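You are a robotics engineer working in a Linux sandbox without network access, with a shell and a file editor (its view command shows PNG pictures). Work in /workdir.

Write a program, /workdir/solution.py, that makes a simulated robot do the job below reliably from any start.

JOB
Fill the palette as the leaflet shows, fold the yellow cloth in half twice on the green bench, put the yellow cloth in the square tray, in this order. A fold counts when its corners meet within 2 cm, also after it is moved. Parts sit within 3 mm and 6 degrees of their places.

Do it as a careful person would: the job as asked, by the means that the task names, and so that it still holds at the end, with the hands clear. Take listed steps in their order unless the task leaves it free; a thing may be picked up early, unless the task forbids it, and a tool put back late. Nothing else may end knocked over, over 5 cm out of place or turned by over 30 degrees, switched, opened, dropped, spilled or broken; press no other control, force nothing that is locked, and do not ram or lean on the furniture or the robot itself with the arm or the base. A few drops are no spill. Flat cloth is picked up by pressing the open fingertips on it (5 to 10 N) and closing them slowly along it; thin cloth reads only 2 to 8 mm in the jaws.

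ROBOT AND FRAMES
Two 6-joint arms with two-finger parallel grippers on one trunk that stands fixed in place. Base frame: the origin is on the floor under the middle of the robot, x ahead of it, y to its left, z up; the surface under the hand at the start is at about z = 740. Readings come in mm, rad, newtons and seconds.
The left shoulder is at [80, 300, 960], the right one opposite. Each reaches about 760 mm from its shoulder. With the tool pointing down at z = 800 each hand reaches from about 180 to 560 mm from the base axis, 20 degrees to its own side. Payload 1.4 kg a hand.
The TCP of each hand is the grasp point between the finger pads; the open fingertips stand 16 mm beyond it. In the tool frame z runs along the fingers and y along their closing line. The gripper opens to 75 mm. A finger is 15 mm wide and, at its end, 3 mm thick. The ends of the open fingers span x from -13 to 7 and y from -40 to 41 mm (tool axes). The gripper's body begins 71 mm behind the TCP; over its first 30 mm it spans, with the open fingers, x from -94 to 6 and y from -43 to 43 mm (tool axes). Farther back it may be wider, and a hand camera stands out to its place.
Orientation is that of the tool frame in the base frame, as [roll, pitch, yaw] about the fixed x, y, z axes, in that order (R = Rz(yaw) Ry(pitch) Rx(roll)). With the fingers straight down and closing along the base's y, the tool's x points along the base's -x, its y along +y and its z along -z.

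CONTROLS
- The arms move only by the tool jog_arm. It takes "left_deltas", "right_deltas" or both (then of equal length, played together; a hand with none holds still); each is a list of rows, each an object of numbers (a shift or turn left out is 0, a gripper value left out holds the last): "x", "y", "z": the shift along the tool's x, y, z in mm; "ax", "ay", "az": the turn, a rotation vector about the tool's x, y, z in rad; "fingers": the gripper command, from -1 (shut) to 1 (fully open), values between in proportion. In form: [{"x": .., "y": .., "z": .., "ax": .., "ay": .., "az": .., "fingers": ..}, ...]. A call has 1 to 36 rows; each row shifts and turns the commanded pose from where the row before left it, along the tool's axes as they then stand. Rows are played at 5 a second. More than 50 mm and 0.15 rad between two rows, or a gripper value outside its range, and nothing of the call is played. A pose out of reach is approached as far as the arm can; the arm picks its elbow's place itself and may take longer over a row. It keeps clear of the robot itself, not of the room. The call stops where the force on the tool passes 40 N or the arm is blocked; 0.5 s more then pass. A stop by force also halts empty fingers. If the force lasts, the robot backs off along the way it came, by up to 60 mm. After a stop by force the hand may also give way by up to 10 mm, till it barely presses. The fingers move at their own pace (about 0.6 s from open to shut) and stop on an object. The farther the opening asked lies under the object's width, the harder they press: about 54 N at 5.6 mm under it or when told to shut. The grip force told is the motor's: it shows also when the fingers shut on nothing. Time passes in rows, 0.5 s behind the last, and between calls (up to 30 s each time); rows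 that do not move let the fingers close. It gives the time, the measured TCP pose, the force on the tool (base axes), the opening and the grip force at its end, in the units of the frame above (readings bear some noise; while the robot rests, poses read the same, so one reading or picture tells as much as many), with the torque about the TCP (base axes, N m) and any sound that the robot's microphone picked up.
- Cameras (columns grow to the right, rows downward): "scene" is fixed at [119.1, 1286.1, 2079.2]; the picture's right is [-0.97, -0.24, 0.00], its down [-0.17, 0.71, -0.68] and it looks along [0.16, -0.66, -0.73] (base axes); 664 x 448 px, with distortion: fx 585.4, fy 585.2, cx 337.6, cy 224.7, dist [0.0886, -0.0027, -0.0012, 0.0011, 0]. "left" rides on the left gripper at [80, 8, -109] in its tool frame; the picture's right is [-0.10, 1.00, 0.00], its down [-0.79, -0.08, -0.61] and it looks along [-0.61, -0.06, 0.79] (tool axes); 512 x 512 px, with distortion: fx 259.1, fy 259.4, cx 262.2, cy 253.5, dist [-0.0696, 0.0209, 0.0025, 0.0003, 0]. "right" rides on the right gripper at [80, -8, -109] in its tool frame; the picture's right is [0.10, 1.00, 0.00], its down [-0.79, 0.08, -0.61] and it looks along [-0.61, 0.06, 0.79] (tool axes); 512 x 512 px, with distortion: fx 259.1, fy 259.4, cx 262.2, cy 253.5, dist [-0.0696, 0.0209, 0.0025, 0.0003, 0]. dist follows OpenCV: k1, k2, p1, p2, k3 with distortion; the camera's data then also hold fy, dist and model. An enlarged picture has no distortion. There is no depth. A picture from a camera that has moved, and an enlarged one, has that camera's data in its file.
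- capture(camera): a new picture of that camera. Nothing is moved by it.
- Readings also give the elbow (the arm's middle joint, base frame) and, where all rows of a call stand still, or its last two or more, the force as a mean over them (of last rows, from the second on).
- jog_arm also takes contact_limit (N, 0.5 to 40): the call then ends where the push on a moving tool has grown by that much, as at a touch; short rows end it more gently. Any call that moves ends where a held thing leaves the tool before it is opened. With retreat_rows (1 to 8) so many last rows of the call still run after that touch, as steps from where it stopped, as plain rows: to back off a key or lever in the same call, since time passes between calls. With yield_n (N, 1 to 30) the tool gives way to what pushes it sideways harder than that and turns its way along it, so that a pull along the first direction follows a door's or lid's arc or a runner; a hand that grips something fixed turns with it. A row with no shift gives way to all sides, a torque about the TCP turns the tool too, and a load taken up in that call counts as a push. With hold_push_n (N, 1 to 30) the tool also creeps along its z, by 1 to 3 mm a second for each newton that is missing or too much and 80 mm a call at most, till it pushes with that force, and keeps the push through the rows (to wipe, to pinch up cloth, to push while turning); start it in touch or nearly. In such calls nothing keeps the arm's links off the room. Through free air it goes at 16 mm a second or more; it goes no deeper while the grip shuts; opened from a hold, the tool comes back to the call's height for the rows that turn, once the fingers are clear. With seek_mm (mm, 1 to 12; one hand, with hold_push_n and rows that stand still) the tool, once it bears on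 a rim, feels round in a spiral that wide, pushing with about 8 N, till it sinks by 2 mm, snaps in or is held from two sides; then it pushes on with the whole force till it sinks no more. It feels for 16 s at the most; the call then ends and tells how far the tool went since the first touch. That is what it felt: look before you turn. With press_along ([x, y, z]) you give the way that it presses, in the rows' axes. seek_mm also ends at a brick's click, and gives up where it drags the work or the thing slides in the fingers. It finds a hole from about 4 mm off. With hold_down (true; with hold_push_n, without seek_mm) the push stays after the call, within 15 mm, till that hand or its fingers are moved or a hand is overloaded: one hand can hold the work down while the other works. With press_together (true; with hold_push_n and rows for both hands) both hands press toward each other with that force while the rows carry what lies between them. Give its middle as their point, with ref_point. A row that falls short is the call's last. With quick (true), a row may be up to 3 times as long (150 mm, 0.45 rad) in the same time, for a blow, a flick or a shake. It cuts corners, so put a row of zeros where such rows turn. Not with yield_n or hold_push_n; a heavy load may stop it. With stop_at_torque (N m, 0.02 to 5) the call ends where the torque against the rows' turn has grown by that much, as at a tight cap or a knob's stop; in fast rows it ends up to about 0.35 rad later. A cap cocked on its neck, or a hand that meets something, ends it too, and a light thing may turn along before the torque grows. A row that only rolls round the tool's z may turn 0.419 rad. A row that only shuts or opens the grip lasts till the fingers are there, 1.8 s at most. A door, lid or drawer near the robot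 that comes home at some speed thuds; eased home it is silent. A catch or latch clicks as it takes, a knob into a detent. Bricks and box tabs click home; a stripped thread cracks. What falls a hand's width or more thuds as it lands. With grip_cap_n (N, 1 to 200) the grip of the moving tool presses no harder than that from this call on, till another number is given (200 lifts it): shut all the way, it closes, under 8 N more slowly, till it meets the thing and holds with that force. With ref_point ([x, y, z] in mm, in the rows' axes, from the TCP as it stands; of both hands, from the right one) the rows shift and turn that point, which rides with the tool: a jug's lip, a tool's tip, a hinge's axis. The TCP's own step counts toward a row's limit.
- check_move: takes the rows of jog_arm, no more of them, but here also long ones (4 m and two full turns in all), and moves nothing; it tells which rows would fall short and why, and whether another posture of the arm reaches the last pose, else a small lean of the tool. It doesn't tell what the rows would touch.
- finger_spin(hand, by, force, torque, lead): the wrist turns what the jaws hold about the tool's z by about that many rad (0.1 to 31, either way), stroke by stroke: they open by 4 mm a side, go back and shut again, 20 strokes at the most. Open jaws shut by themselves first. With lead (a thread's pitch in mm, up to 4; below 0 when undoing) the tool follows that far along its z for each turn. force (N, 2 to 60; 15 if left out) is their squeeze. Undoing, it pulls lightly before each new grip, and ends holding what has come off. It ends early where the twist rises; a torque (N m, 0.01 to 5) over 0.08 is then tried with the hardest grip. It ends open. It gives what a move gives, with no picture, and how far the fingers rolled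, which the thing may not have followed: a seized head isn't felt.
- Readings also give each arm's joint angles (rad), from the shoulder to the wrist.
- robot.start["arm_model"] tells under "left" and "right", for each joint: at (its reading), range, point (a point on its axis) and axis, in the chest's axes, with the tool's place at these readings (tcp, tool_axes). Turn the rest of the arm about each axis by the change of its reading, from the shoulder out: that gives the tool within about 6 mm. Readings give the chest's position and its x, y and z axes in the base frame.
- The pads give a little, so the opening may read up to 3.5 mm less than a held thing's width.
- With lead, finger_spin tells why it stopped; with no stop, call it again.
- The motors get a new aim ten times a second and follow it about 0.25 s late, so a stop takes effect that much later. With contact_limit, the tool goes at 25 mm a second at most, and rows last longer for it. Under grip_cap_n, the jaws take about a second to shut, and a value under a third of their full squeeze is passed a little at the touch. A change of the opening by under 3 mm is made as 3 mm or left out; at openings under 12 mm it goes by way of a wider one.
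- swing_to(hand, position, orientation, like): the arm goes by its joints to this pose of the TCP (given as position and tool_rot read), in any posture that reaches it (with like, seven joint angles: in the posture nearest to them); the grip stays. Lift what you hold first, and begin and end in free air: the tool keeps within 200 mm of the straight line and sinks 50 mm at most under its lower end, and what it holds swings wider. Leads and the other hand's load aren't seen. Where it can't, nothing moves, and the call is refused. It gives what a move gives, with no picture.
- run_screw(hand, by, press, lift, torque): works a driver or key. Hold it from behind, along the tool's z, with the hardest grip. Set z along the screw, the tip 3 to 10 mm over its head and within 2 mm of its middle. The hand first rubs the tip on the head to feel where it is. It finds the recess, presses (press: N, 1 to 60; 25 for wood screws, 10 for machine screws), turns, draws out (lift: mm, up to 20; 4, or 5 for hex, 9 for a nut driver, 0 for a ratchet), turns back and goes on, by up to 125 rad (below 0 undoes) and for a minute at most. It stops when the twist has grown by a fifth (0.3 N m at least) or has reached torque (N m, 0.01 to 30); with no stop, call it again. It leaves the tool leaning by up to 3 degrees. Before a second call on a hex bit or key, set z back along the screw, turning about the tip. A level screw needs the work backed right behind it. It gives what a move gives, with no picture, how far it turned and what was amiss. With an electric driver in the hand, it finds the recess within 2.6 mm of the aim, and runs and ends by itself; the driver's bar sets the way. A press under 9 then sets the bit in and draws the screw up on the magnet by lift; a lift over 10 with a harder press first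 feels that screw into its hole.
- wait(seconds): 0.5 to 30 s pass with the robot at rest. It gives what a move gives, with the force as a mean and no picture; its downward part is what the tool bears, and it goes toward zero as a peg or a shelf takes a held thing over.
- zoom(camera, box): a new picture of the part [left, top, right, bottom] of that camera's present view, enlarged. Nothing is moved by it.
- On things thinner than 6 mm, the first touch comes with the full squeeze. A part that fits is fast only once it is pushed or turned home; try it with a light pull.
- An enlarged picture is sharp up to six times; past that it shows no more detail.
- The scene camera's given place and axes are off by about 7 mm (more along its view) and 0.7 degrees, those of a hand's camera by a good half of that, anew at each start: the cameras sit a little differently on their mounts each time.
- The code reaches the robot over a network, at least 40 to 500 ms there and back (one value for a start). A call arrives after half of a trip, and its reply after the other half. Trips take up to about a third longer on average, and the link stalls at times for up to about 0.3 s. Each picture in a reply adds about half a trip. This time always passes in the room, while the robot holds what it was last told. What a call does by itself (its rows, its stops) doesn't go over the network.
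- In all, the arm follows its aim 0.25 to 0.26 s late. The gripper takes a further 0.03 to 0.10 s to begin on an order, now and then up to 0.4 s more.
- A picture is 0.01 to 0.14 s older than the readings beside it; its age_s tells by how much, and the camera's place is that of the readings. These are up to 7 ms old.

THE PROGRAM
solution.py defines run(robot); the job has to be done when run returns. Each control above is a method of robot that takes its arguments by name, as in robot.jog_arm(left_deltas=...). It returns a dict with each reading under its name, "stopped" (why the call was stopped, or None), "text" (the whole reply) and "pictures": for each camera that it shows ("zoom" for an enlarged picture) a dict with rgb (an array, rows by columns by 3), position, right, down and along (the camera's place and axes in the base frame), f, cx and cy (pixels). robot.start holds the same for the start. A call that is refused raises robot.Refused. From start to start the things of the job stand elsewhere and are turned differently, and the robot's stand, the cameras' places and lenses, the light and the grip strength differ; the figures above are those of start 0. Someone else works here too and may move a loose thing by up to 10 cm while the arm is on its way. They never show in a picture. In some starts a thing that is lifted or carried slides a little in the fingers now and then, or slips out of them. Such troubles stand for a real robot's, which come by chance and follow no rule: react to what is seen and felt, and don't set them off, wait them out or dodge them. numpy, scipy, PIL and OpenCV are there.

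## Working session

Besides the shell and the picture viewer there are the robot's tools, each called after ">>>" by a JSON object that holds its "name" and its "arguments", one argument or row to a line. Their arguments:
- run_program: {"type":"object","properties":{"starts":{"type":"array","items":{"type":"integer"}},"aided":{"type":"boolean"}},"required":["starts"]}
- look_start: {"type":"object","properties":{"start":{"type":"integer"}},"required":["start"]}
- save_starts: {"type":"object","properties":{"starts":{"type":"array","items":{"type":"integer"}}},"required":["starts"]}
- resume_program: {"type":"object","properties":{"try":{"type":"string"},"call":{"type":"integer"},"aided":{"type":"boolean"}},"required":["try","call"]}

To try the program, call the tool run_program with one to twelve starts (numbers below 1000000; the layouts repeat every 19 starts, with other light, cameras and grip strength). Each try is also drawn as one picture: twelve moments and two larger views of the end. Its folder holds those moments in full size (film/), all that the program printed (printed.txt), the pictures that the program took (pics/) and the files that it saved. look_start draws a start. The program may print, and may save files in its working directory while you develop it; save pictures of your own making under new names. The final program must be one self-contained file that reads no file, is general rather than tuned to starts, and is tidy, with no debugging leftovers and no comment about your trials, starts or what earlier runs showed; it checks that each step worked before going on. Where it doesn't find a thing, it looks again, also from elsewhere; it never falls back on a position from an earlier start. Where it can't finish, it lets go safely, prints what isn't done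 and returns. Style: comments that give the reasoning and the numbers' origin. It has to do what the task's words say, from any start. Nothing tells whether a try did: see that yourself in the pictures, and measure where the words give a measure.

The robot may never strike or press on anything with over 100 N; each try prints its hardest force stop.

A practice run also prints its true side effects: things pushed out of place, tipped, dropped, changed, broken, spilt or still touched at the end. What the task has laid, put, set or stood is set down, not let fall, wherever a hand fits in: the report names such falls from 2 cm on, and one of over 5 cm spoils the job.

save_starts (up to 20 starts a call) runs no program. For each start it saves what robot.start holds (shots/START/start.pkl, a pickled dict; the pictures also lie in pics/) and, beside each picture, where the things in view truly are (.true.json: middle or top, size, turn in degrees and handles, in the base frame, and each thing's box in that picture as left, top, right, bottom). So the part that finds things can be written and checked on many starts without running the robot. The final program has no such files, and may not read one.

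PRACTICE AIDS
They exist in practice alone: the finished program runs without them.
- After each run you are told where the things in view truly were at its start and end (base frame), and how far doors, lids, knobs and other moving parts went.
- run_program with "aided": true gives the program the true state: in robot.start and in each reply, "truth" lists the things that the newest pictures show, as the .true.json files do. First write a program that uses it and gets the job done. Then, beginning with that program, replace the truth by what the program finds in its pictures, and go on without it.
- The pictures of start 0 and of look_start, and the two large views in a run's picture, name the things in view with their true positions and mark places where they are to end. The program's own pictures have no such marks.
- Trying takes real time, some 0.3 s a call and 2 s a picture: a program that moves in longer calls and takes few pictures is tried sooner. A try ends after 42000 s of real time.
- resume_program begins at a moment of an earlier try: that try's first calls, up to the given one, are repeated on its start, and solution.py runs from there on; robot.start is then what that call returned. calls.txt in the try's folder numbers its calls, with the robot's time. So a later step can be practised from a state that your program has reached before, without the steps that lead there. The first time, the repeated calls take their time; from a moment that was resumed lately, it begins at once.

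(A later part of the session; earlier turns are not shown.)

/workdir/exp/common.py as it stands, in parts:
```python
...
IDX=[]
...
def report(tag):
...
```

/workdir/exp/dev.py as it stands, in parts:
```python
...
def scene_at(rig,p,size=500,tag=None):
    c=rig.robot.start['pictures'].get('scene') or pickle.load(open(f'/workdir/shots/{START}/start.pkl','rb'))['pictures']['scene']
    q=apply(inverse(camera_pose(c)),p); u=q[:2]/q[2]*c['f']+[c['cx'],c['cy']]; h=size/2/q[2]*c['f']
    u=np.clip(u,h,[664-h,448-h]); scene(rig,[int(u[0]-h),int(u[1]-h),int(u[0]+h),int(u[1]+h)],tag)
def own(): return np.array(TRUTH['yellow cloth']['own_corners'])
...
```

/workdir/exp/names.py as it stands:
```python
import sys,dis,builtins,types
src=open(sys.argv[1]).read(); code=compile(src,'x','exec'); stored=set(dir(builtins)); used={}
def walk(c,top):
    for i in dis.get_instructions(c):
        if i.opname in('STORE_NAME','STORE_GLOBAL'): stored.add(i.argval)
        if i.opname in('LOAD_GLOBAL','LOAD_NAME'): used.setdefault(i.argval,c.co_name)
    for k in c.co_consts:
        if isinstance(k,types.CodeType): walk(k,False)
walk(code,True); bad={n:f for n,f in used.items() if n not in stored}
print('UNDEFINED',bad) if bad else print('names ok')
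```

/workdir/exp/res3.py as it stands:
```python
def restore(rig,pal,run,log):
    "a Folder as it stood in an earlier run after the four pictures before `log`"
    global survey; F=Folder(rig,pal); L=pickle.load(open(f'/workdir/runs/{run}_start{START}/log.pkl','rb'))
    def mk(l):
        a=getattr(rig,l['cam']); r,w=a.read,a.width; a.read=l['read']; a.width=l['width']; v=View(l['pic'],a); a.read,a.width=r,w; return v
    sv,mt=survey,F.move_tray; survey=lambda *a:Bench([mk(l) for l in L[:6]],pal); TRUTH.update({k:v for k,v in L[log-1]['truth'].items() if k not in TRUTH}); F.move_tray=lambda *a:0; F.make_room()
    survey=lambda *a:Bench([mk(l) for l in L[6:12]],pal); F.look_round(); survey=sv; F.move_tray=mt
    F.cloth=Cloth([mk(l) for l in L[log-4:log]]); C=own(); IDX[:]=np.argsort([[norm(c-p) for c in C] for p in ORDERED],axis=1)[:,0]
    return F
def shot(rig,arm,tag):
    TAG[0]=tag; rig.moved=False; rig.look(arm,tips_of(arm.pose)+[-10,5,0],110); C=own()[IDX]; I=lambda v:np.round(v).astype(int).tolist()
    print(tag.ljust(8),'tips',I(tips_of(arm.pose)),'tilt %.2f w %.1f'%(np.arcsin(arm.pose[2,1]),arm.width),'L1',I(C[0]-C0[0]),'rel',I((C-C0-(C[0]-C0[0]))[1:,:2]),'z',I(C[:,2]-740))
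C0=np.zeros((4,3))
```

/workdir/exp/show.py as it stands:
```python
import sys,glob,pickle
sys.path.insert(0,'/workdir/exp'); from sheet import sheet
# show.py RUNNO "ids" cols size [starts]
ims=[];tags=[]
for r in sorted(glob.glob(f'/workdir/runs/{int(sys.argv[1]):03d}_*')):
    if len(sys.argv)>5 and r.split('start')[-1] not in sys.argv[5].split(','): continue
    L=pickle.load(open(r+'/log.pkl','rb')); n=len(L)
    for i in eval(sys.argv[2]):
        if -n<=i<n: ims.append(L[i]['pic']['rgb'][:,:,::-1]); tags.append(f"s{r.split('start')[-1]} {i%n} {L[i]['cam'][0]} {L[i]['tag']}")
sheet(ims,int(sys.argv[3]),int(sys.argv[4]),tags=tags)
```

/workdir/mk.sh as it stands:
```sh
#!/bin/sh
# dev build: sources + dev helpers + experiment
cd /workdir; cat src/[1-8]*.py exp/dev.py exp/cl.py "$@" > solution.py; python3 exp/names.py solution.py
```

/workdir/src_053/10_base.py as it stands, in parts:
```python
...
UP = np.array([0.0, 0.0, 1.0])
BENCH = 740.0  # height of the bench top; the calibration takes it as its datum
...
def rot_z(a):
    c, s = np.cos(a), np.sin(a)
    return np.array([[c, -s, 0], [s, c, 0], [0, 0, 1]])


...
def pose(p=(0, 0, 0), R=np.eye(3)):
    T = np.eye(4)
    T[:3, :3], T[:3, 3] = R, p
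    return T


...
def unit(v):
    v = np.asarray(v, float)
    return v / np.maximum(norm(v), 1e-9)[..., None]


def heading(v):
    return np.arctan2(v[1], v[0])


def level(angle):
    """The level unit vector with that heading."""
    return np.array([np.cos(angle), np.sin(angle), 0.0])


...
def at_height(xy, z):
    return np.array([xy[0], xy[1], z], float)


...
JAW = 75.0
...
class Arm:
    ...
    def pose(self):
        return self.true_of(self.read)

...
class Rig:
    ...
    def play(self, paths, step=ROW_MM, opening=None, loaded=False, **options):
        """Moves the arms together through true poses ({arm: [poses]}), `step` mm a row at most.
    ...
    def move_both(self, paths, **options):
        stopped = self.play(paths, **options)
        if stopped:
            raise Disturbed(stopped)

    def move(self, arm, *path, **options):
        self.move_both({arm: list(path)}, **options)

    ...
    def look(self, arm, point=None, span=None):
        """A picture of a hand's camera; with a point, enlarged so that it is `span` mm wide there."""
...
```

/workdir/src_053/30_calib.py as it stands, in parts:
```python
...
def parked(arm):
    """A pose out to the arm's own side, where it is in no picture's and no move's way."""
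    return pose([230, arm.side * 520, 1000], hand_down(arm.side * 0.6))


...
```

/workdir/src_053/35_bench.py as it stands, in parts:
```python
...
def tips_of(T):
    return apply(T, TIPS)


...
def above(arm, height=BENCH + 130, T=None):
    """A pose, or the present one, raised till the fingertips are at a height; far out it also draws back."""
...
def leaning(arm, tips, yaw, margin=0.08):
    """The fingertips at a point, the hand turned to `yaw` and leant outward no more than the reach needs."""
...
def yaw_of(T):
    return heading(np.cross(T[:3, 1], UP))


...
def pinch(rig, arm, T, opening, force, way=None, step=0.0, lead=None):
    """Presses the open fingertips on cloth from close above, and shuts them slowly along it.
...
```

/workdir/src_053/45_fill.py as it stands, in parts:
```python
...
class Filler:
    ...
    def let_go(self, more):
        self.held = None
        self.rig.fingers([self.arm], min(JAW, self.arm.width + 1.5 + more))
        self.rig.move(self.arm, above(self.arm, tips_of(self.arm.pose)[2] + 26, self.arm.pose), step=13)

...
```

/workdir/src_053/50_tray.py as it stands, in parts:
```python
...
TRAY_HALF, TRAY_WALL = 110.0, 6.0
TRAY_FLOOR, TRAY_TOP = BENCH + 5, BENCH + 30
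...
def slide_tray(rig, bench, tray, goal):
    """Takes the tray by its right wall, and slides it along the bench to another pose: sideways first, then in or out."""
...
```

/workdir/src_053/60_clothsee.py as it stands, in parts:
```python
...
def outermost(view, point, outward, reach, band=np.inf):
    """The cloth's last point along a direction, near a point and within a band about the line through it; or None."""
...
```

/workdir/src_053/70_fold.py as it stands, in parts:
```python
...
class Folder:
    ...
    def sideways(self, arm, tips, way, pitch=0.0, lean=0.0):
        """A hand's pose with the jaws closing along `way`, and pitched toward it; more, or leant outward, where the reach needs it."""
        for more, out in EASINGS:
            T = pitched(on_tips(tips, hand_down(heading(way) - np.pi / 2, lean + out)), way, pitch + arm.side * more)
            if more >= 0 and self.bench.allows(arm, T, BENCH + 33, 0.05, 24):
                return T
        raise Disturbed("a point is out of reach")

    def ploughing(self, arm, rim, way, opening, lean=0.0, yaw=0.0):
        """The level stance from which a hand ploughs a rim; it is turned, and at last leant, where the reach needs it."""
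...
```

View /workdir/v/a.png

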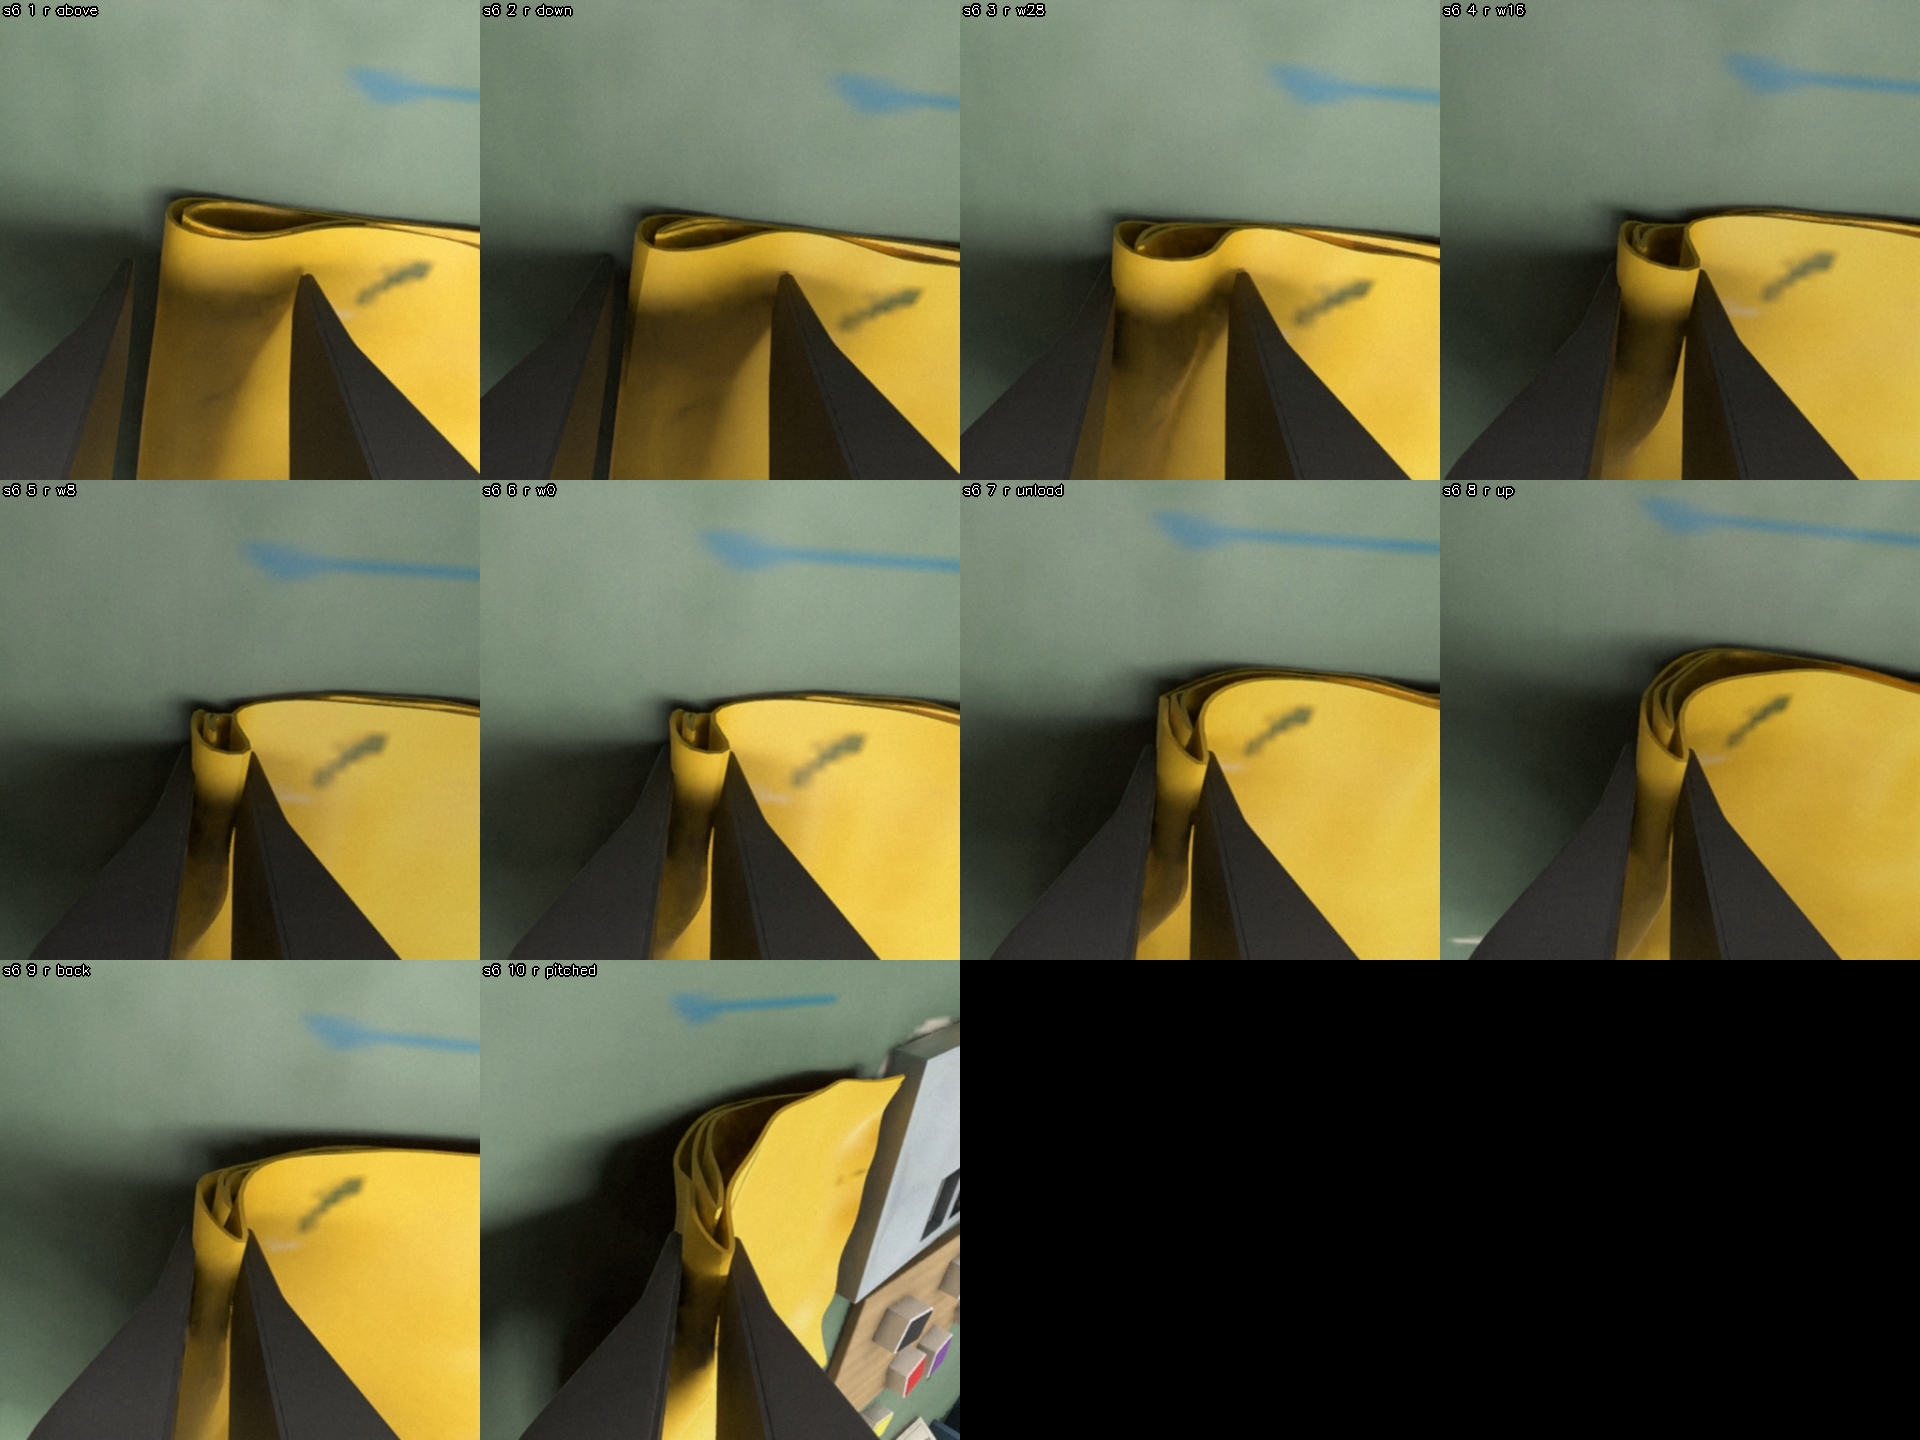

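```bash
cd /workdir; cat > exp/e38.py <<'E'
ORDERED=np.array([276,195,741])+np.array([[0,0,0],[5,9,1],[2,9,10],[6,8,11]])
def DEV_STEP(*a): return 2.0
SITE,BITE,PITCH,HIGH=70,36,0.8,58
def main(rig,pal):
    LIMIT[:]=[300,8,900]; F=restore(rig,pal,'053',46); L,R=rig.arms; C0[:]=own()[IDX]
    frame=F.cloth.frame(); way=unit(frame[2]+frame[3]-frame[0]-frame[1]); far=np.cross(way,UP)
    goal=pose(at_height((frame[0]+frame[1])/2-way*(TRAY_HALF+32),TRAY_FLOOR),rot_z(heading(way)-np.pi/2))
    rig.move(L,above(L),parked(L)); slide_tray(rig,F.bench,F.tray,goal); F.tray=goal
    rig.move_both({R:[parked(R)],L:[F.sideways(L,frame[0]+far*SITE+way*30+UP*110,way)]},opening=40)
    rim=frame[0]+far*SITE; rig.move(L,above(L,BENCH+45,F.ploughing(L,rim,way,BITE)),opening=BITE)
    rim=at_height(outermost(rig.look(L,rim,200),rim,-way,40,8),BENCH); rim=rim+far*(SITE-(rim-frame[0])@far); print(frame[0],rim,TRUTH['square tray']['centre'],goal[:3,3])
    T=F.ploughing(L,rim,way,BITE); pinch(rig,L,T,BITE,9,level(yaw_of(T)+np.pi/2),2.0,2.0); shot(rig,L,'closed')
    s=at_height(tips_of(L.pose),BENCH); inside=at_height(F.tray[:3,3]-way*56-far*(80-SITE)-s,0)
    def go(tag,*st):
        rig.move(L,*[F.sideways(L,s+inside*k+UP*up,way,p) for k,up,p in st],step=16); shot(rig,L,tag); scene_at(rig,tips_of(L.pose)+[0,50,-30],330)
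    rig.play({L:[above(L,tips_of(L.pose)[2]+14,L.pose)]},step=10)
    go('pitched',(-0.03,24,PITCH)); go('lifted',(0.03,42,PITCH),(0.12,HIGH,PITCH)); go('wall',(0.45,HIGH,PITCH)); go('inside',(0.8,50,PITCH)); go('laid',(0.92,40,PITCH),(1,24,PITCH))
    F.let_go([L],26); shot(rig,L,'free'); rig.move(L,leaning(L,F.tray[:3,3]+[-30,60,190],0),opening=JAW); rig.look(L,F.tray[:3,3],300); report('TRAY')
E
./mk.sh exp/common.py exp/res3.py exp/e38.py | cut -c1-100
```

```text
UNDEFINED {'DEV_SHAKE': 'open_up', 'DEV_ALONG': 'fold_again', 'DEV_BITE': 'fold_again', 'DEV_FLAP2':
```

>>> {"name": "resume_program", "arguments": {
  "try": "053_start6",
  "call": 231,
  "aided": true
}}

```text
start 6: the program ran to its end; ended at 407 s after 41 calls; force stops 0; side effects: none; picture: runs/055_start6/film.png
truly, at the start (base frame, mm): china palette middle [308.0, 319.0, 748.0], turned -83.0 degrees; yellow paint pan middle [583.0, 380.0, 749.0], turned 164.0 degrees; orange paint pan middle [419.0, 216.0, 749.0], turned -5.0 degrees; red paint pan middle [509.0, 373.0, 758.0], turned 118.0 degrees; purple paint pan middle [517.0, 426.0, 758.0], turned -71.0 degrees; blue paint pan middle [560.0, 216.0, 749.0], turned -49.0 degrees; green paint pan middle [430.0, 411.0, 758.0], turned 0.0 degrees; brown paint pan middle [503.0, 499.0, 758.0], turned 125.0 degrees; black paint pan middle [433.0, 314.0, 758.0], turned 170.0 degrees; yellow cloth middle [404.0, 81.0, 760.0], its own corners [[336.0, 107.0, 741.0], [390.0, 15.0, 741.0], [444.0, -7.0, 741.0], [530.0, 174.0, 741.0]], 25% lying open; green bench top [600.0, 300.0, 740.0], turned -90.0 degrees; square tray top [339.0, -134.0, 745.0], turned -94.0 degrees; square tray middle [339.0, -134.0, 755.0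], turned -94.0 degrees; pan board middle [465.0, 380.0, 744.0], turned -90.0 degrees
truly, at the end (base frame, mm): china palette middle [308.0, 319.0, 748.0], turned -83.0 degrees; yellow paint pan middle [583.0, 380.0, 749.0], turned 164.0 degrees; orange paint pan middle [325.0, 380.0, 765.0], turned 88.0 degrees; red paint pan middle [509.0, 373.0, 758.0], turned 118.0 degrees; purple paint pan middle [517.0, 426.0, 758.0], turned -71.0 degrees; blue paint pan middle [332.0, 336.0, 765.0], turned -91.0 degrees; green paint pan middle [430.0, 411.0, 758.0], turned 0.0 degrees; brown paint pan middle [503.0, 499.0, 758.0], turned 125.0 degrees; black paint pan middle [433.0, 314.0, 758.0], turned 170.0 degrees; yellow cloth middle [356.0, -101.0, 749.0], its own corners [[290.0, -27.0, 747.0], [284.0, -19.0, 750.0], [288.0, -18.0, 751.0], [287.0, -32.0, 746.0]], 26% lying open; green bench top [600.0, 300.0, 740.0], turned -90.0 degrees; square tray top [361.0, -98.0, 745.0], turned -91.0 degrees; square tray middle [361.0, -98.0, 755.0], turned -91.0 degrees
[274.  48. 740.] [344.   47.5 740. ] [361.0, -98.0, 755.0] [355. -94. 745.]
closed   tips [341, 80, 744] tilt 0.18 w 4.6 L1 [-2, 5, 0] rel [[-1, 0], [-1, 1], [-1, 1]] z [1, 3, 10, 11]
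pitched  tips [342, 93, 764] tilt -0.77 w 3.2 L1 [-1, 7, 0] rel [[-1, -1], [-1, 0], [-2, 0]] z [1, 3, 10, 11]
lifted   tips [341, 57, 796] tilt -0.79 w 3.2 L1 [1, -43, 0] rel [[0, -1], [-1, 1], [-1, 1]] z [1, 3, 9, 10]
wall     tips [345, -20, 800] tilt -0.79 w 3.2 L1 [8, -111, 0] rel [[0, -1], [-1, 2], [-1, 2]] z [1, 3, 9, 10]
inside   tips [346, -103, 794] tilt -0.80 w 3.2 L1 [10, -197, 6] rel [[-2, -3], [-3, -5], [-3, -3]] z [7, 10, 31, 35]
laid     tips [346, -149, 768] tilt -0.80 w 3.2 L1 [11, -228, 5] rel [[-1, -3], [-5, 5], [-5, 7]] z [6, 7, 10, 11]
free     tips [348, -151, 811] tilt -0.81 w 26.2 L1 [11, -227, 5] rel [[-2, -4], [-5, 4], [-5, 6]] z [6, 7, 10, 11]
real 166 406.6
```

```bash
cd /workdir; python3 exp/show.py 055 "range(1,14)" 5 384 6
```

```text
(no output)
```

View /workdir/v/a.png

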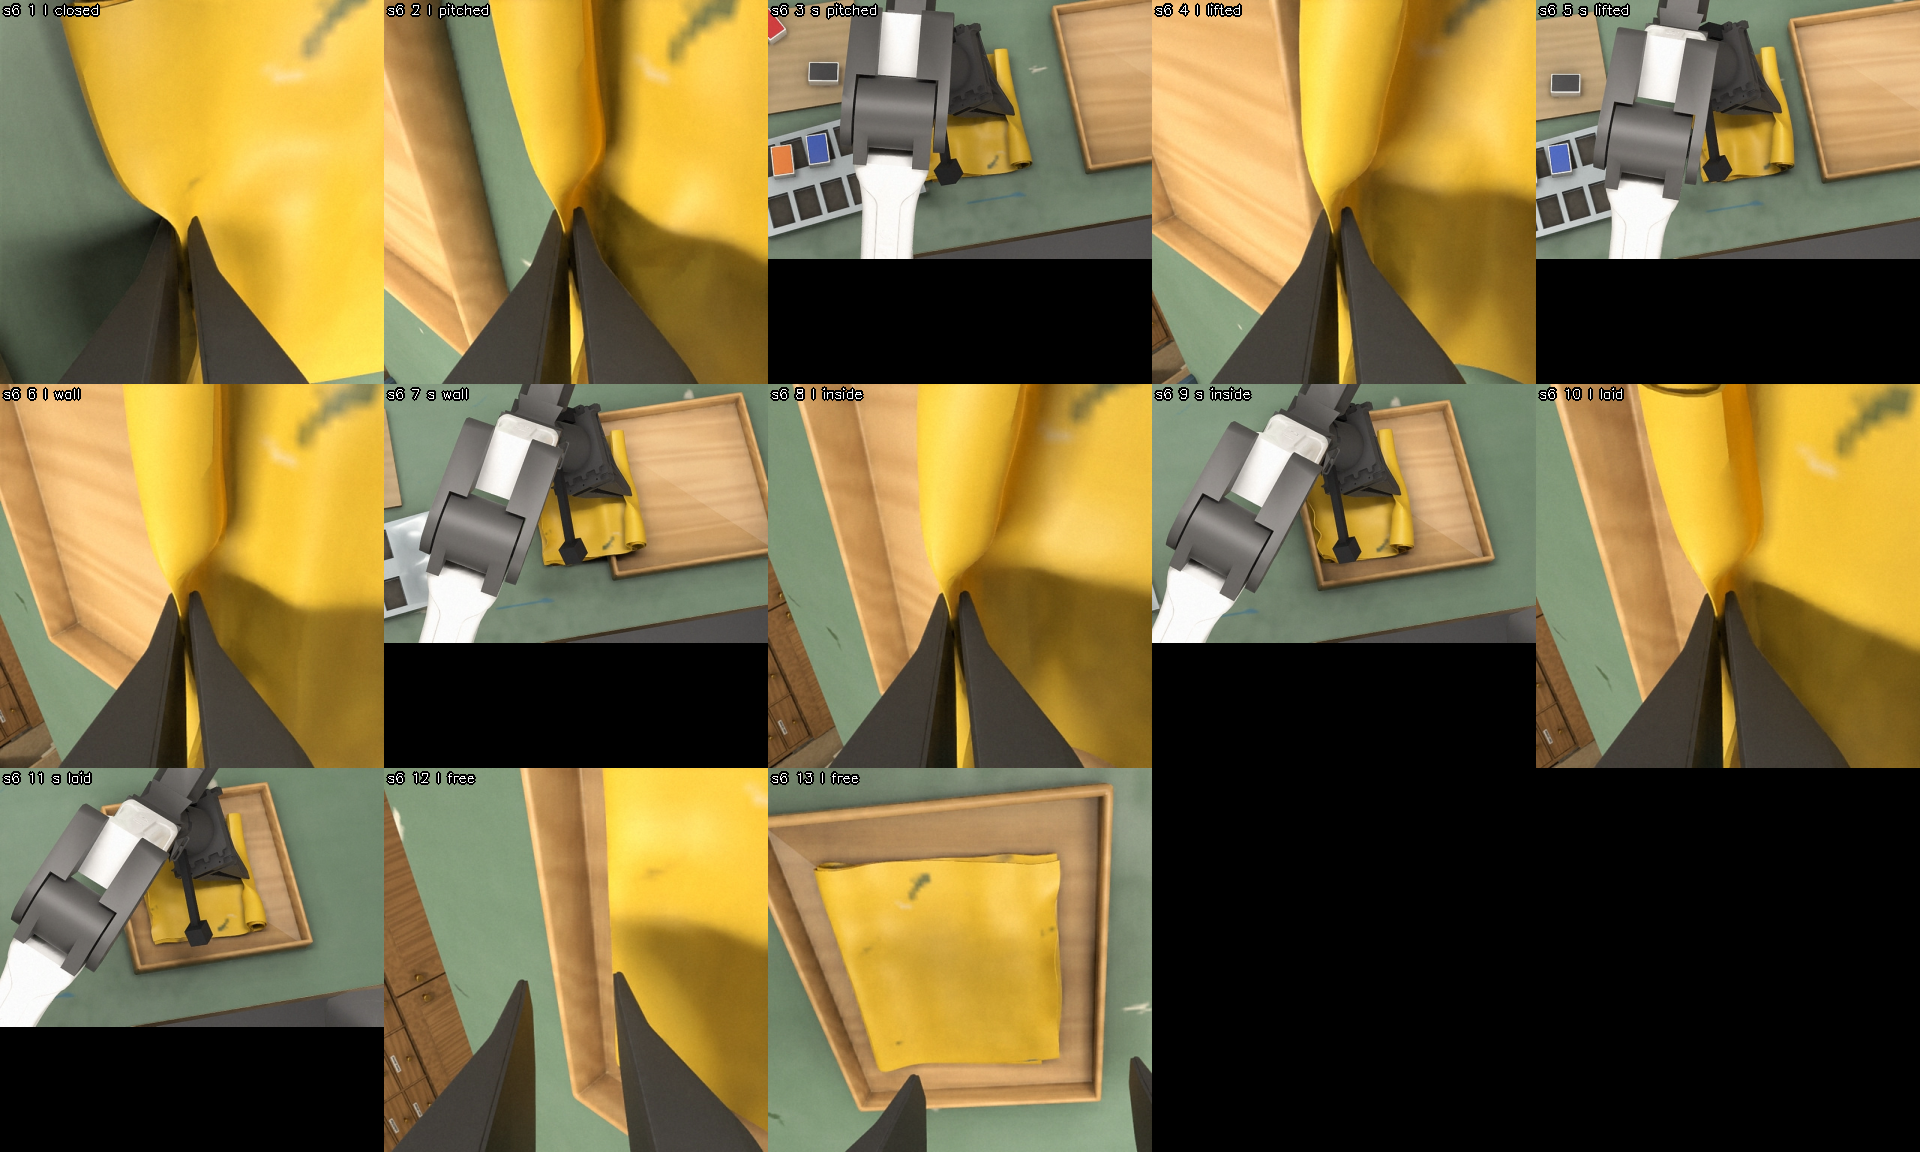

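```bash
cd /workdir
for s in 19 6 9 2 10 21 25 14 28 38 44 47; do echo "== $s"; awk '/^FOLD1/{print; on=1} on&&/PLOUGH|lifted|  up|close|lower|over|tips|right off|free|FOLD2|TROUBLE/{print} /^FOLD2|TROUBLE/{on=0}' runs/053_start$s/notes.txt | grep -v "^   over" | sed 's/log [0-9]*//; s/array//g; s/  */ /g; s/, /,/g; s/top [0-9.]*//' | grep -v "^ up\|^ lifted\|^ right off\|^ free" | cut -c1-175; done | head -170
```

```text
== 19
FOLD1 L1 [275,200,748] 2-1 [7,1,-1] | L4 [268,-113,741] 3-4 [10,3,4] d [7,11]  
 PLOUGH left 36 w 2.5 down [0.6 2.3 4.5] slid [-1.9 15.9 1. ] lean 0.0 -0.02 [[1,-2,0],[1,-1,1],[-13,22,8],[14,13,9]] corner [-27. -31.9] held [[29,-4,8],[12,-16,9]]
 PLOUGH right 38 w 2.5 down [ 2. 3. -0.7] slid [ 1. 19.2 0.1] lean 0.2 -0.02 [[8,1,0],[9,1,1],[1,0,2],[0,1,0]] corner [ 17.5 -35.3] held [[128,31,2],[116,28,-1]]
 close L1 [284,199,749] 2 [9,3,1] 3 [-7,-56,52] 4 [6,-64,53] max 85  
 lower [274.3 194.4 740. ] seen [279.2 199.7 740. ] holds [ 27.1 -24.8] held [[28,-5,0],[15,-11,5]]
 over L1 [284,201,741] 2 [2,5,1] 3 [-2,-17,27] 4 [11,-27,30] max 44  
 tips [([308.3,173.9,755. ]),([410.4,153.4,766.8])] pitch -0.72 0.64
FOLD2 L1 [281,200,741] 2 [0,4,2] 3 [-10,8,7] 4 [-7,-8,17] max 20  
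== 6
FOLD1 L1 [284,205,745] 2-1 [5,4,12] | L4 [267,-106,741] 3-4 [-1,11,1] d [14,11]  
 PLOUGH left 36 w 3.0 down [2.7 1.1 5.1] slid [ 0. 18.9 0.5] lean 0.0 -0.05 [[-4,-9,1],[-5,-8,-1],[6,11,14],[8,21,12]] corner [-30.3 -29.7] held [[26,-8,4],[23,-9,7]]
 PLOUGH right 38 w 2.7 down [ 2.6 2.2 -2.2] slid [ 0.1 16.9 -0.3] lean 0.2 -0.05 [[2,0,-1],[3,0,0],[0,1,0],[0,1,0]] corner [ 15.8 -35.2] held [[109,35,0],[105,33,0]]
 close L1 [282,196,745] 2 [5,5,11] 3 [5,-45,54] 4 [7,-47,53] max 71  
 lower [282.4 205.1 740. ] seen [284. 204.2 740. ] holds [ 28.5 -24.7] held [[27,-6,4],[25,-7,6]]
 over L1 [281,196,741] 2 [5,7,7] 3 [8,-11,25] 4 [12,-12,25] max 30  
 tips [([314.5,178.9,753.7]),([410.3,153.7,763.6])] pitch -0.72 0.64
FOLD2 L1 [276,195,741] 2 [5,9,1] 3 [2,9,10] 4 [6,8,11] max 15  
== 9
FOLD1 L1 [279,221,746] 2-1 [-1,7,5] | L4 [279,-90,741] 3-4 [-12,10,1] d [9,16]  
 PLOUGH left 40 w 3.1 down [1. 2.8 4.9] slid [ 0.7 17.7 1.1] lean 0.0 -0.03 [[1,-1,2],[-2,-4,2],[8,10,10],[7,28,11]] corner [-28. -36.1] held [[22,-12,8],[12,-4,9]]
 PLOUGH right 38 w 3.7 down [3.2 2.5 2. ] slid [ 1.6 17.5 -0.1] lean 0.2 -0.03 [[5,0,0],[5,0,0],[0,0,0],[0,0,0]] corner [ 15.9 -35. ] held [[105,30,1],[93,38,3]]
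 close L1 [282,217,747] 2 [-4,4,6] 3 [-5,-55,49] 4 [10,-53,47] max 74  
 lower [275. 222.4 740. ] seen [277.8 225.1 740. ] holds [ 27.2 -29.6] held [[28,-3,9],[13,0,9]]
 over L1 [281,218,748] 2 [-4,3,6] 3 [1,-9,12] 4 [15,-17,11] max 28  
 tips [([306.9,195.2,754. ]),([409. ,178.1,764.9])] pitch -0.72 0.64
FOLD2 L1 [279,219,745] 2 [-6,3,3] 3 [-1,-4,11] 4 [15,-7,4] max 23  
== 2
FOLD1 L1 [281,228,746] 2-1 [4,6,7] | L4 [275,-82,741] 3-4 [-2,11,4] d [10,12]  
 PLOUGH left 40 w 2.9 down [1.8 1. 4.8] slid [ 1.7 16.7 0.6] lean 0.0 -0.04 [[-6,-14,0],[-7,-11,-1],[11,-3,13],[12,26,10]] corner [-29.3 -33.8] held [[22,-18,0],[20,-1,10]]
 PLOUGH right 38 w 2.3 down [3.3 3.8 0.1] slid [-0.4 18.2 -0.5] lean 0.2 -0.04 [[4,1,1],[4,0,1],[1,-1,0],[0,1,0]] corner [ 15.3 -36.6] held [[98,34,-11],[93,39,6]]
 close L1 [280,218,746] 2 [4,8,6] 3 [5,-45,57] 4 [12,-46,45] max 74  
 lower [278.8 228.5 740. ] seen [279.8 225.2 740. ] holds [ 27.7 -28.3] held [[27,-8,0],[21,0,9]]
 over L1 [282,233,741] 2 [5,9,6] 3 [5,-30,32] 4 [11,-29,18] max 47  
 tips [([311.6,196.8,754.2]),([406.1,174.8,762. ])] pitch -0.72 0.64
FOLD2 L1 [268,233,741] 2 [5,10,4] 3 [16,11,10] 4 [7,-5,27] max 28  
FOLD1 L1 [289,206,743] 2-1 [-10,-5,4] | L4 [299,-110,746] 3-4 [-5,20,22] d [12,30]  
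 PLOUGH left 40 w 2.7 down [2. 0.8 5.3] slid [-1.4 18.2 0. ] lean 0.05 0.04 [[-2,-6,0],[-2,-6,0],[-1,12,-2],[11,26,13]] corner [-26.7 -35.8] held [[34,7,-6],[18,-1,1]]
 PLOUGH right 38 w 2.1 down [ 2.6 2.6 -0.2] slid [-1.6 21.2 -0.2] lean 0.2 0.04 [[2,1,-1],[2,2,-1],[1,0,-1],[0,0,0]] corner [ 18.6 -33.8] held [[89,49,12],[79,33,-2]]
 close L1 [288,199,743] 2 [-10,-5,4] 3 [5,-33,44] 4 [16,-52,53] max 76  
 lower [281.2 196.2 740. ] seen [281.1 199.8 740. ] holds [ 30.1 -25.6] held [[29,21,-6],[18,1,2]]
 over L1 [289,204,741] 2 [-10,-4,8] 3 [1,0,12] 4 [13,-18,22] max 31  
 tips [([318.3,175.3,754.6]),([407.2,160.8,763.4])] pitch -0.72 0.64
FOLD2 L1 [278,205,741] 2 [-12,-4,0] 3 [-25,-9,2] 4 [-5,-6,15] max 27  
== 10
FOLD1 L1 [288,188,758] 2-1 [4,18,-13] | L4 [286,-114,743] 3-4 [-1,13,9] d [23,16]  
 PLOUGH left 36 w 2.2 down [2.1 2.2 4.1] slid [ 3.1 19.8 1.8] lean 0.05 0.0 [[1,-1,1],[1,0,1],[20,11,17],[23,28,11]] corner [-28.1 -32.2] held [[15,-4,-9],[12,-3,7]]
 PLOUGH left 40 w 2.8 down [2.2 1.4 3.9] slid [-3.2 14.2 1.1] lean 0.0 0.0 [[-4,-9,0],[-5,-13,1],[2,13,-6],[-5,24,6]] corner [-28.2 -35.3] held [[29,-1,20],[17,-3,6]]
 PLOUGH right 38 w 2.4 down [ 3. 3.1 -1.8] slid [ 0.9 20.9 0.2] lean 0.2 0.0 [[1,0,0],[0,1,0],[0,0,0],[0,0,0]] corner [ 17. -35.1] held [[71,10,23],[87,41,-1]]
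 close L1 [287,176,760] 2 [1,16,-11] 3 [23,-75,2] 4 [14,-27,35] max 95  
 lower [284. 198. 740.] seen [278.1 198. 740. ] holds [ 29.2 -27.3] held [[9,-10,61],[17,1,4]]
 over L1 [282,183,757] 2 [4,12,-12] 3 [29,-57,2] 4 [15,-3,4] max 75  
 tips [([310.8,170.8,754.3]),([406.1,154.9,764.9])] pitch -0.72 0.64
FOLD2 L1 [277,184,754] 2 [8,11,-12] 3 [23,-59,8] 4 [3,-6,3] max 74  
== 21
FOLD1 L1 [272,222,746] 2-1 [5,5,3] | L4 [267,-89,741] 3-4 [6,6,3] d [8,9]  
 PLOUGH left 36 w 3.1 down [1.5 0.3 4.8] slid [ 1.3 16.5 0.6] lean 0.0 -0.02 [[-1,-4,0],[-1,-4,0],[0,19,16],[8,22,12]] corner [-27.9 -29.9] held [[24,1,1],[22,-3,7]]
 PLOUGH right 38 w 2.6 down [ 1.8 2.6 -0.3] slid [-0. 19.8 -0.5] lean 0.2 -0.02 [[0,0,0],[0,0,0],[0,1,0],[0,0,1]] corner [ 17.7 -34.9] held [[97,30,-5],[95,24,-1]]
 close L1 [271,218,746] 2 [5,5,2] 3 [15,-46,51] 4 [16,-55,49] max 77  
 lower [273.9 216.3 740. ] seen [273.3 222.7 740. ] holds [ 28.1 -22.7] held [[24,2,0],[23,-3,8]]
 over L1 [265,221,746] 2 [4,5,2] 3 [18,-6,15] 4 [18,-17,17] max 30  
 tips [([303.5,198.4,755.4]),([401.8,179.3,766.2])] pitch -0.72 0.65
FOLD2 L1 [239,219,741] 2 [3,5,0] 3 [13,10,10] 4 [15,-3,11] max 19  
== 25
FOLD1 L1 [273,204,741] 2-1 [3,5,2] | L4 [271,-108,741] 3-4 [-4,6,1] d [6,7]  
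TROUBLE the cloth isn't where it was [('attempt',2667),('fold_again',2391),('plough',2351)]
FOLD1 L1 [274,213,743] 2-1 [15,-4,29] | L4 [275,-96,741] 3-4 [-9,15,0] d [33,17]  
TROUBLE the cloth isn't where it was [('attempt',2661),('spread',2170),('<genexpr>',2170),('take',2028),('catch',2000)]
== 14
FOLD1 L1 [293,216,754] 2-1 [42,-6,-8] | L4 [285,-86,744] 3-4 [0,32,-1] d [43,32]  
 over L1 [281,211,757] 2-1 [18,6,-1] | L4 [292,-96,742] 3-4 [27,11,18] d [19,34]  
 tips [([307.7,188.7,752.5]),([311.4,-67.2,747.7])] floor [743,740]
FOLD1 L1 [268,215,748] 2-1 [7,1,-1] | L4 [284,-97,741] 3-4 [-15,9,7] d [7,19]  
 PLOUGH left 40 w 3.8 down [0.4 1. 5.6] slid [-3.6 20.6 0.3] lean 0.0 0.0 [[-1,-4,0],[0,-4,-1],[-4,13,8],[2,31,0]] corner [-26.4 -35. ] held [[34,-7,4],[13,0,21]]
 PLOUGH right 38 w 3.8 down [ 1.4 5.4 -0.9] slid [-2.2 16.6 0.7] lean 0.2 0.0 [[1,1,0],[2,1,0],[0,-1,1],[0,0,1]] corner [ 18.6 -37.3] held [[130,-15,5],[101,-18,6]]
 close L1 [264,199,749] 2 [9,3,-2] 3 [2,-38,43] 4 [30,-46,37] max 66  
 lower [270. 214. 740.] seen [276.3 216. 740. ] holds [ 27.4 -27. ] held [[39,2,6],[11,1,17]]
 over L1 [263,201,741] 2 [5,7,0] 3 [7,-1,15] 4 [33,-13,12] max 37  
 tips [([305.1,187.9,754.6]),([405.8,172.7,764.3])] pitch -0.72 0.64
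FOLD2 L1 [263,201,741] 2 [4,7,0] 3 [-3,-5,11] 4 [24,-9,21] max 33  
== 28
FOLD1 L1 [273,215,745] 2-1 [3,7,5] | L4 [271,-95,747] 3-4 [1,8,-2] d [9,8]  
 PLOUGH left 36 w 3.1 down [0.6 1.9 5.5] slid [-2.6 16.3 1. ] lean 0.0 0.0 [[-2,-4,-1],[-2,-5,-2],[1,18,12],[8,23,9]] corner [-26.6 -31.9] held [[25,-1,5],[19,-4,6]]
 PLOUGH right 38 w 2.4 down [1.7 2.5 1. ] slid [-0.9 20.1 0.2] lean 0.2 0.0 [[0,0,-1],[0,0,0],[0,0,1],[0,0,0]] corner [ 18.3 -34.4] held [[98,38,3],[92,33,4]]
 close L1 [271,210,745] 2 [3,6,3] 3 [14,-42,47] 4 [18,-50,46] max 72  
 lower [274. 212. 740.] seen [271.8 215.8 740. ] holds [ 27.6 -23.9] held [[24,5,1],[20,0,7]]
 over L1 [269,215,745] 2 [3,6,4] 3 [15,-10,15] 4 [19,-17,16] max 30  
 tips [([304.9,190.4,756.7]),([397.5,171.1,762.6])] pitch -0.73 0.64
FOLD2 L1 [257,220,741] 2 [1,5,4] 3 [-9,-16,2] 4 [4,-14,14] max 23  
FOLD1 L1 [272,238,741] 2-1 [4,-6,9] | L4 [267,-74,741] 3-4 [-9,8,14] d [12,18]  
 PLOUGH left 36 w 1.5 down [-0.3 1.5 5.9] slid [ 1.1 17.4 1.2] lean 0.0 -0.06 [[0,0,0],[0,0,0],[2,8,-7],[1,23,0]] corner [-27.4 -30. ] held [[35,-11,13],[27,-5,21]]
 PLOUGH left 40 w 2.9 down [0.8 2.4 5.7] slid [ 0.4 18.2 0.7] lean 0.0 -0.06 [[0,0,0],[0,0,0],[-2,10,-1],[12,26,13]] corner [-28.8 -34.8] held [[34,-12,6],[19,-5,7]]
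 PLOUGH right 38 w 2.2 down [1.6 3.1 0.5] slid [ 1.8 18.2 0. ] lean 0.2 -0.06 [[1,1,0],[2,1,-1],[0,0,0],[-1,0,0]] corner [ 16.5 -36.1] held [[118,33,15],[102,33,3]]
 close L1 [273,240,741] 2 [5,-7,9] 3 [4,-42,20] 4 [11,-60,52] max 80  
 lower [273.9 234.5 740. ] seen [275.3 237.8 740. ] holds [ 26.1 -29.9] held [[28,33,17],[19,-2,6]]
 over L1 [271,237,741] 2 [4,-5,4] 3 [3,-44,8] 4 [15,-22,19] max 45  
 tips [([303.2,207.2,753. ]),([403.1,187.3,765.4])] pitch -0.72 0.64
FOLD2 L1 [267,238,741] 2 [4,0,7] 3 [0,-44,4] 4 [11,-19,29] max 44  
== 38
FOLD1 L1 [280,198,741] 2-1 [0,5,2] | L4 [277,-115,743] 3-4 [3,8,1] d [5,9]  
 PLOUGH left 36 w 2.6 down [1.1 1.4 5.5] slid [-2.9 17. 0.7] lean 0.0 -0.01 [[1,-2,0],[1,-3,0],[-5,14,20],[6,18,14]] corner [-27.3 -31.2] held [[29,-5,-3],[21,-10,3]]
 PLOUGH right 38 w 2.8 down [ 2.8 3.3 -0.2] slid [ 0.6 18.9 -0.1] lean 0.2 -0.01 [[4,1,0],[5,0,0],[0,-1,1],[0,0,0]] corner [ 17. -35.4] held [[114,30,-1],[108,27,0]]
 close L1 [285,197,741] 2 [1,4,2] 3 [-4,-58,60] 4 [1,-63,56] max 86  
 lower [280. 190.3 740. ] seen [283.7 198.7 740. ] holds [ 27.9 -23.6] held [[31,-6,0],[26,-6,6]]
 over L1 [284,198,741] 2 [1,5,2] 3 [6,-18,31] 4 [14,-16,30] max 37  
 tips [([315.2,175. ,754.7]),([409.8,154.5,763.7])] pitch -0.72 0.64
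FOLD2 L1 [279,198,741] 2 [-1,4,1] 3 [-10,6,8] 4 [-10,-1,12] max 16  
== 44
FOLD1 L1 [271,202,745] 2-1 [14,7,1] | L4 [256,-108,741] 3-4 [-2,8,9] d [16,12]  
 PLOUGH left 40 w 2.9 down [1.5 1.6 5.3] slid [ 0.6 19.9 0.9] lean 0.0 -0.06 [[-1,-1,-2],[-2,-2,0],[8,21,12],[10,28,15]] corner [-29.4 -34.1] held [[23,-2,0],[19,-4,6]]
 PLOUGH right 38 w 2.7 down [ 1.6 3. -1.6] slid [ 0.6 18.9 -0.3] lean 0.2 -0.06 [[0,0,0],[1,1,0],[-1,0,0],[0,0,0]] corner [ 16.6 -36.1] held [[103,41,-2],[98,36,-1]]
 close L1 [271,202,742] 2 [13,6,5] 3 [7,-52,57] 4 [11,-57,55] max 80  
 lower [271.5 199.7 740. ] seen [272.1 208.7 740. ] holds [ 26.8 -29.3] held [[25,0,-1],[21,-2,4]]
 over L1 [271,199,742] 2 [1,7,2] 3 [9,-5,22] 4 [11,-12,22] max 29  
 tips [([302.3,178.8,754.7]),([397.6,158.2,764.3])] pitch -0.72 0.64
FOLD2 L1 [260,197,741] 2 [0,8,2] 3 [0,5,7] 4 [8,-1,10] max 14  
FOLD1 L1 [265,202,744] 2-1 [7,2,1] | L4 [284,-111,741] 3-4 [3,10,22] d [7,24]  
 PLOUGH left 40 w 2.7 down [1.3 1. 5.6] slid [-2.7 20.6 0.4] lean 0.0 0.05 [[-2,-3,1],[-2,-3,0],[20,18,-1],[5,20,8]] corner [-25.4 -36.2] held [[3,-3,-1],[21,-12,11]]
 PLOUGH right 38 w 2.9 down [ 3.2 3.6 -2. ] slid [-0.6 18. 0. ] lean 0.2 0.05 [[5,1,0],[6,1,-1],[0,0,0],[0,0,0]] corner [ 18.4 -34.5] held [[79,43,-7],[96,27,-1]]
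 close L1 [266,194,745] 2 [8,3,0] 3 [31,-45,53] 4 [13,-60,51] max 81  
 lower [265. 196.9 740. ] seen [267.4 200.2 740. ] holds [ 29.6 -25.4] held [[4,0,-1],[23,-9,10]]
 over L1 [266,196,743] 2 [2,4,1] 3 [31,-10,24] 4 [13,-24,22] max 40  
 tips [([300.6,173.7,754.8]),([397.3,163.5,763.5])] pitch -0.72 0.64
FOLD2 L1 [260,194,741] 2 [1,5,1] 3 [11,7,3] 4 [3,-18,18] max 30  
== 47
FOLD1 L1 [276,224,751] 2-1 [2,4,3] | L4 [265,-87,741] 3-4 [7,15,3] d [5,17]  
 PLOUGH left 40 w 3.4 down [2.9 0.5 4.7] slid [ 0.3 17.6 0.2] lean 0.0 -0.03 [[0,-3,1],[1,-2,1],[1,4,22],[11,13,13]] corner [-29.8 -33.7] held [[21,-10,-7],[18,-17,4]]
 PLOUGH right 38 w 2.6 down [2. 2.7 1. ] slid [ 0.5 18. 0.1] lean 0.2 -0.03 [[4,0,0],[4,0,0],[0,-1,1],[0,0,0]] corner [ 17. -35.2] held [[107,49,1],[106,30,-4]]
 close L1 [279,221,752] 2 [3,4,3] 3 [5,-41,47] 4 [5,-60,52] max 81  
 lower [274.9 222.6 740. ] seen [275.8 227.8 740. ] holds [ 29. -27.5] held [[22,5,-6],[22,-12,4]]
 over L1 [277,221,752] 2 [4,5,4] 3 [7,-2,14] 4 [7,-19,17] max 27  
 tips [([306. ,199.5,754.6]),([404.3,180.9,766. ])] pitch -0.72 0.64
FOLD2 L1 [271,222,744] 2 [3,6,3] 3 [-4,0,6] 4 [1,-6,13] max 16  
```

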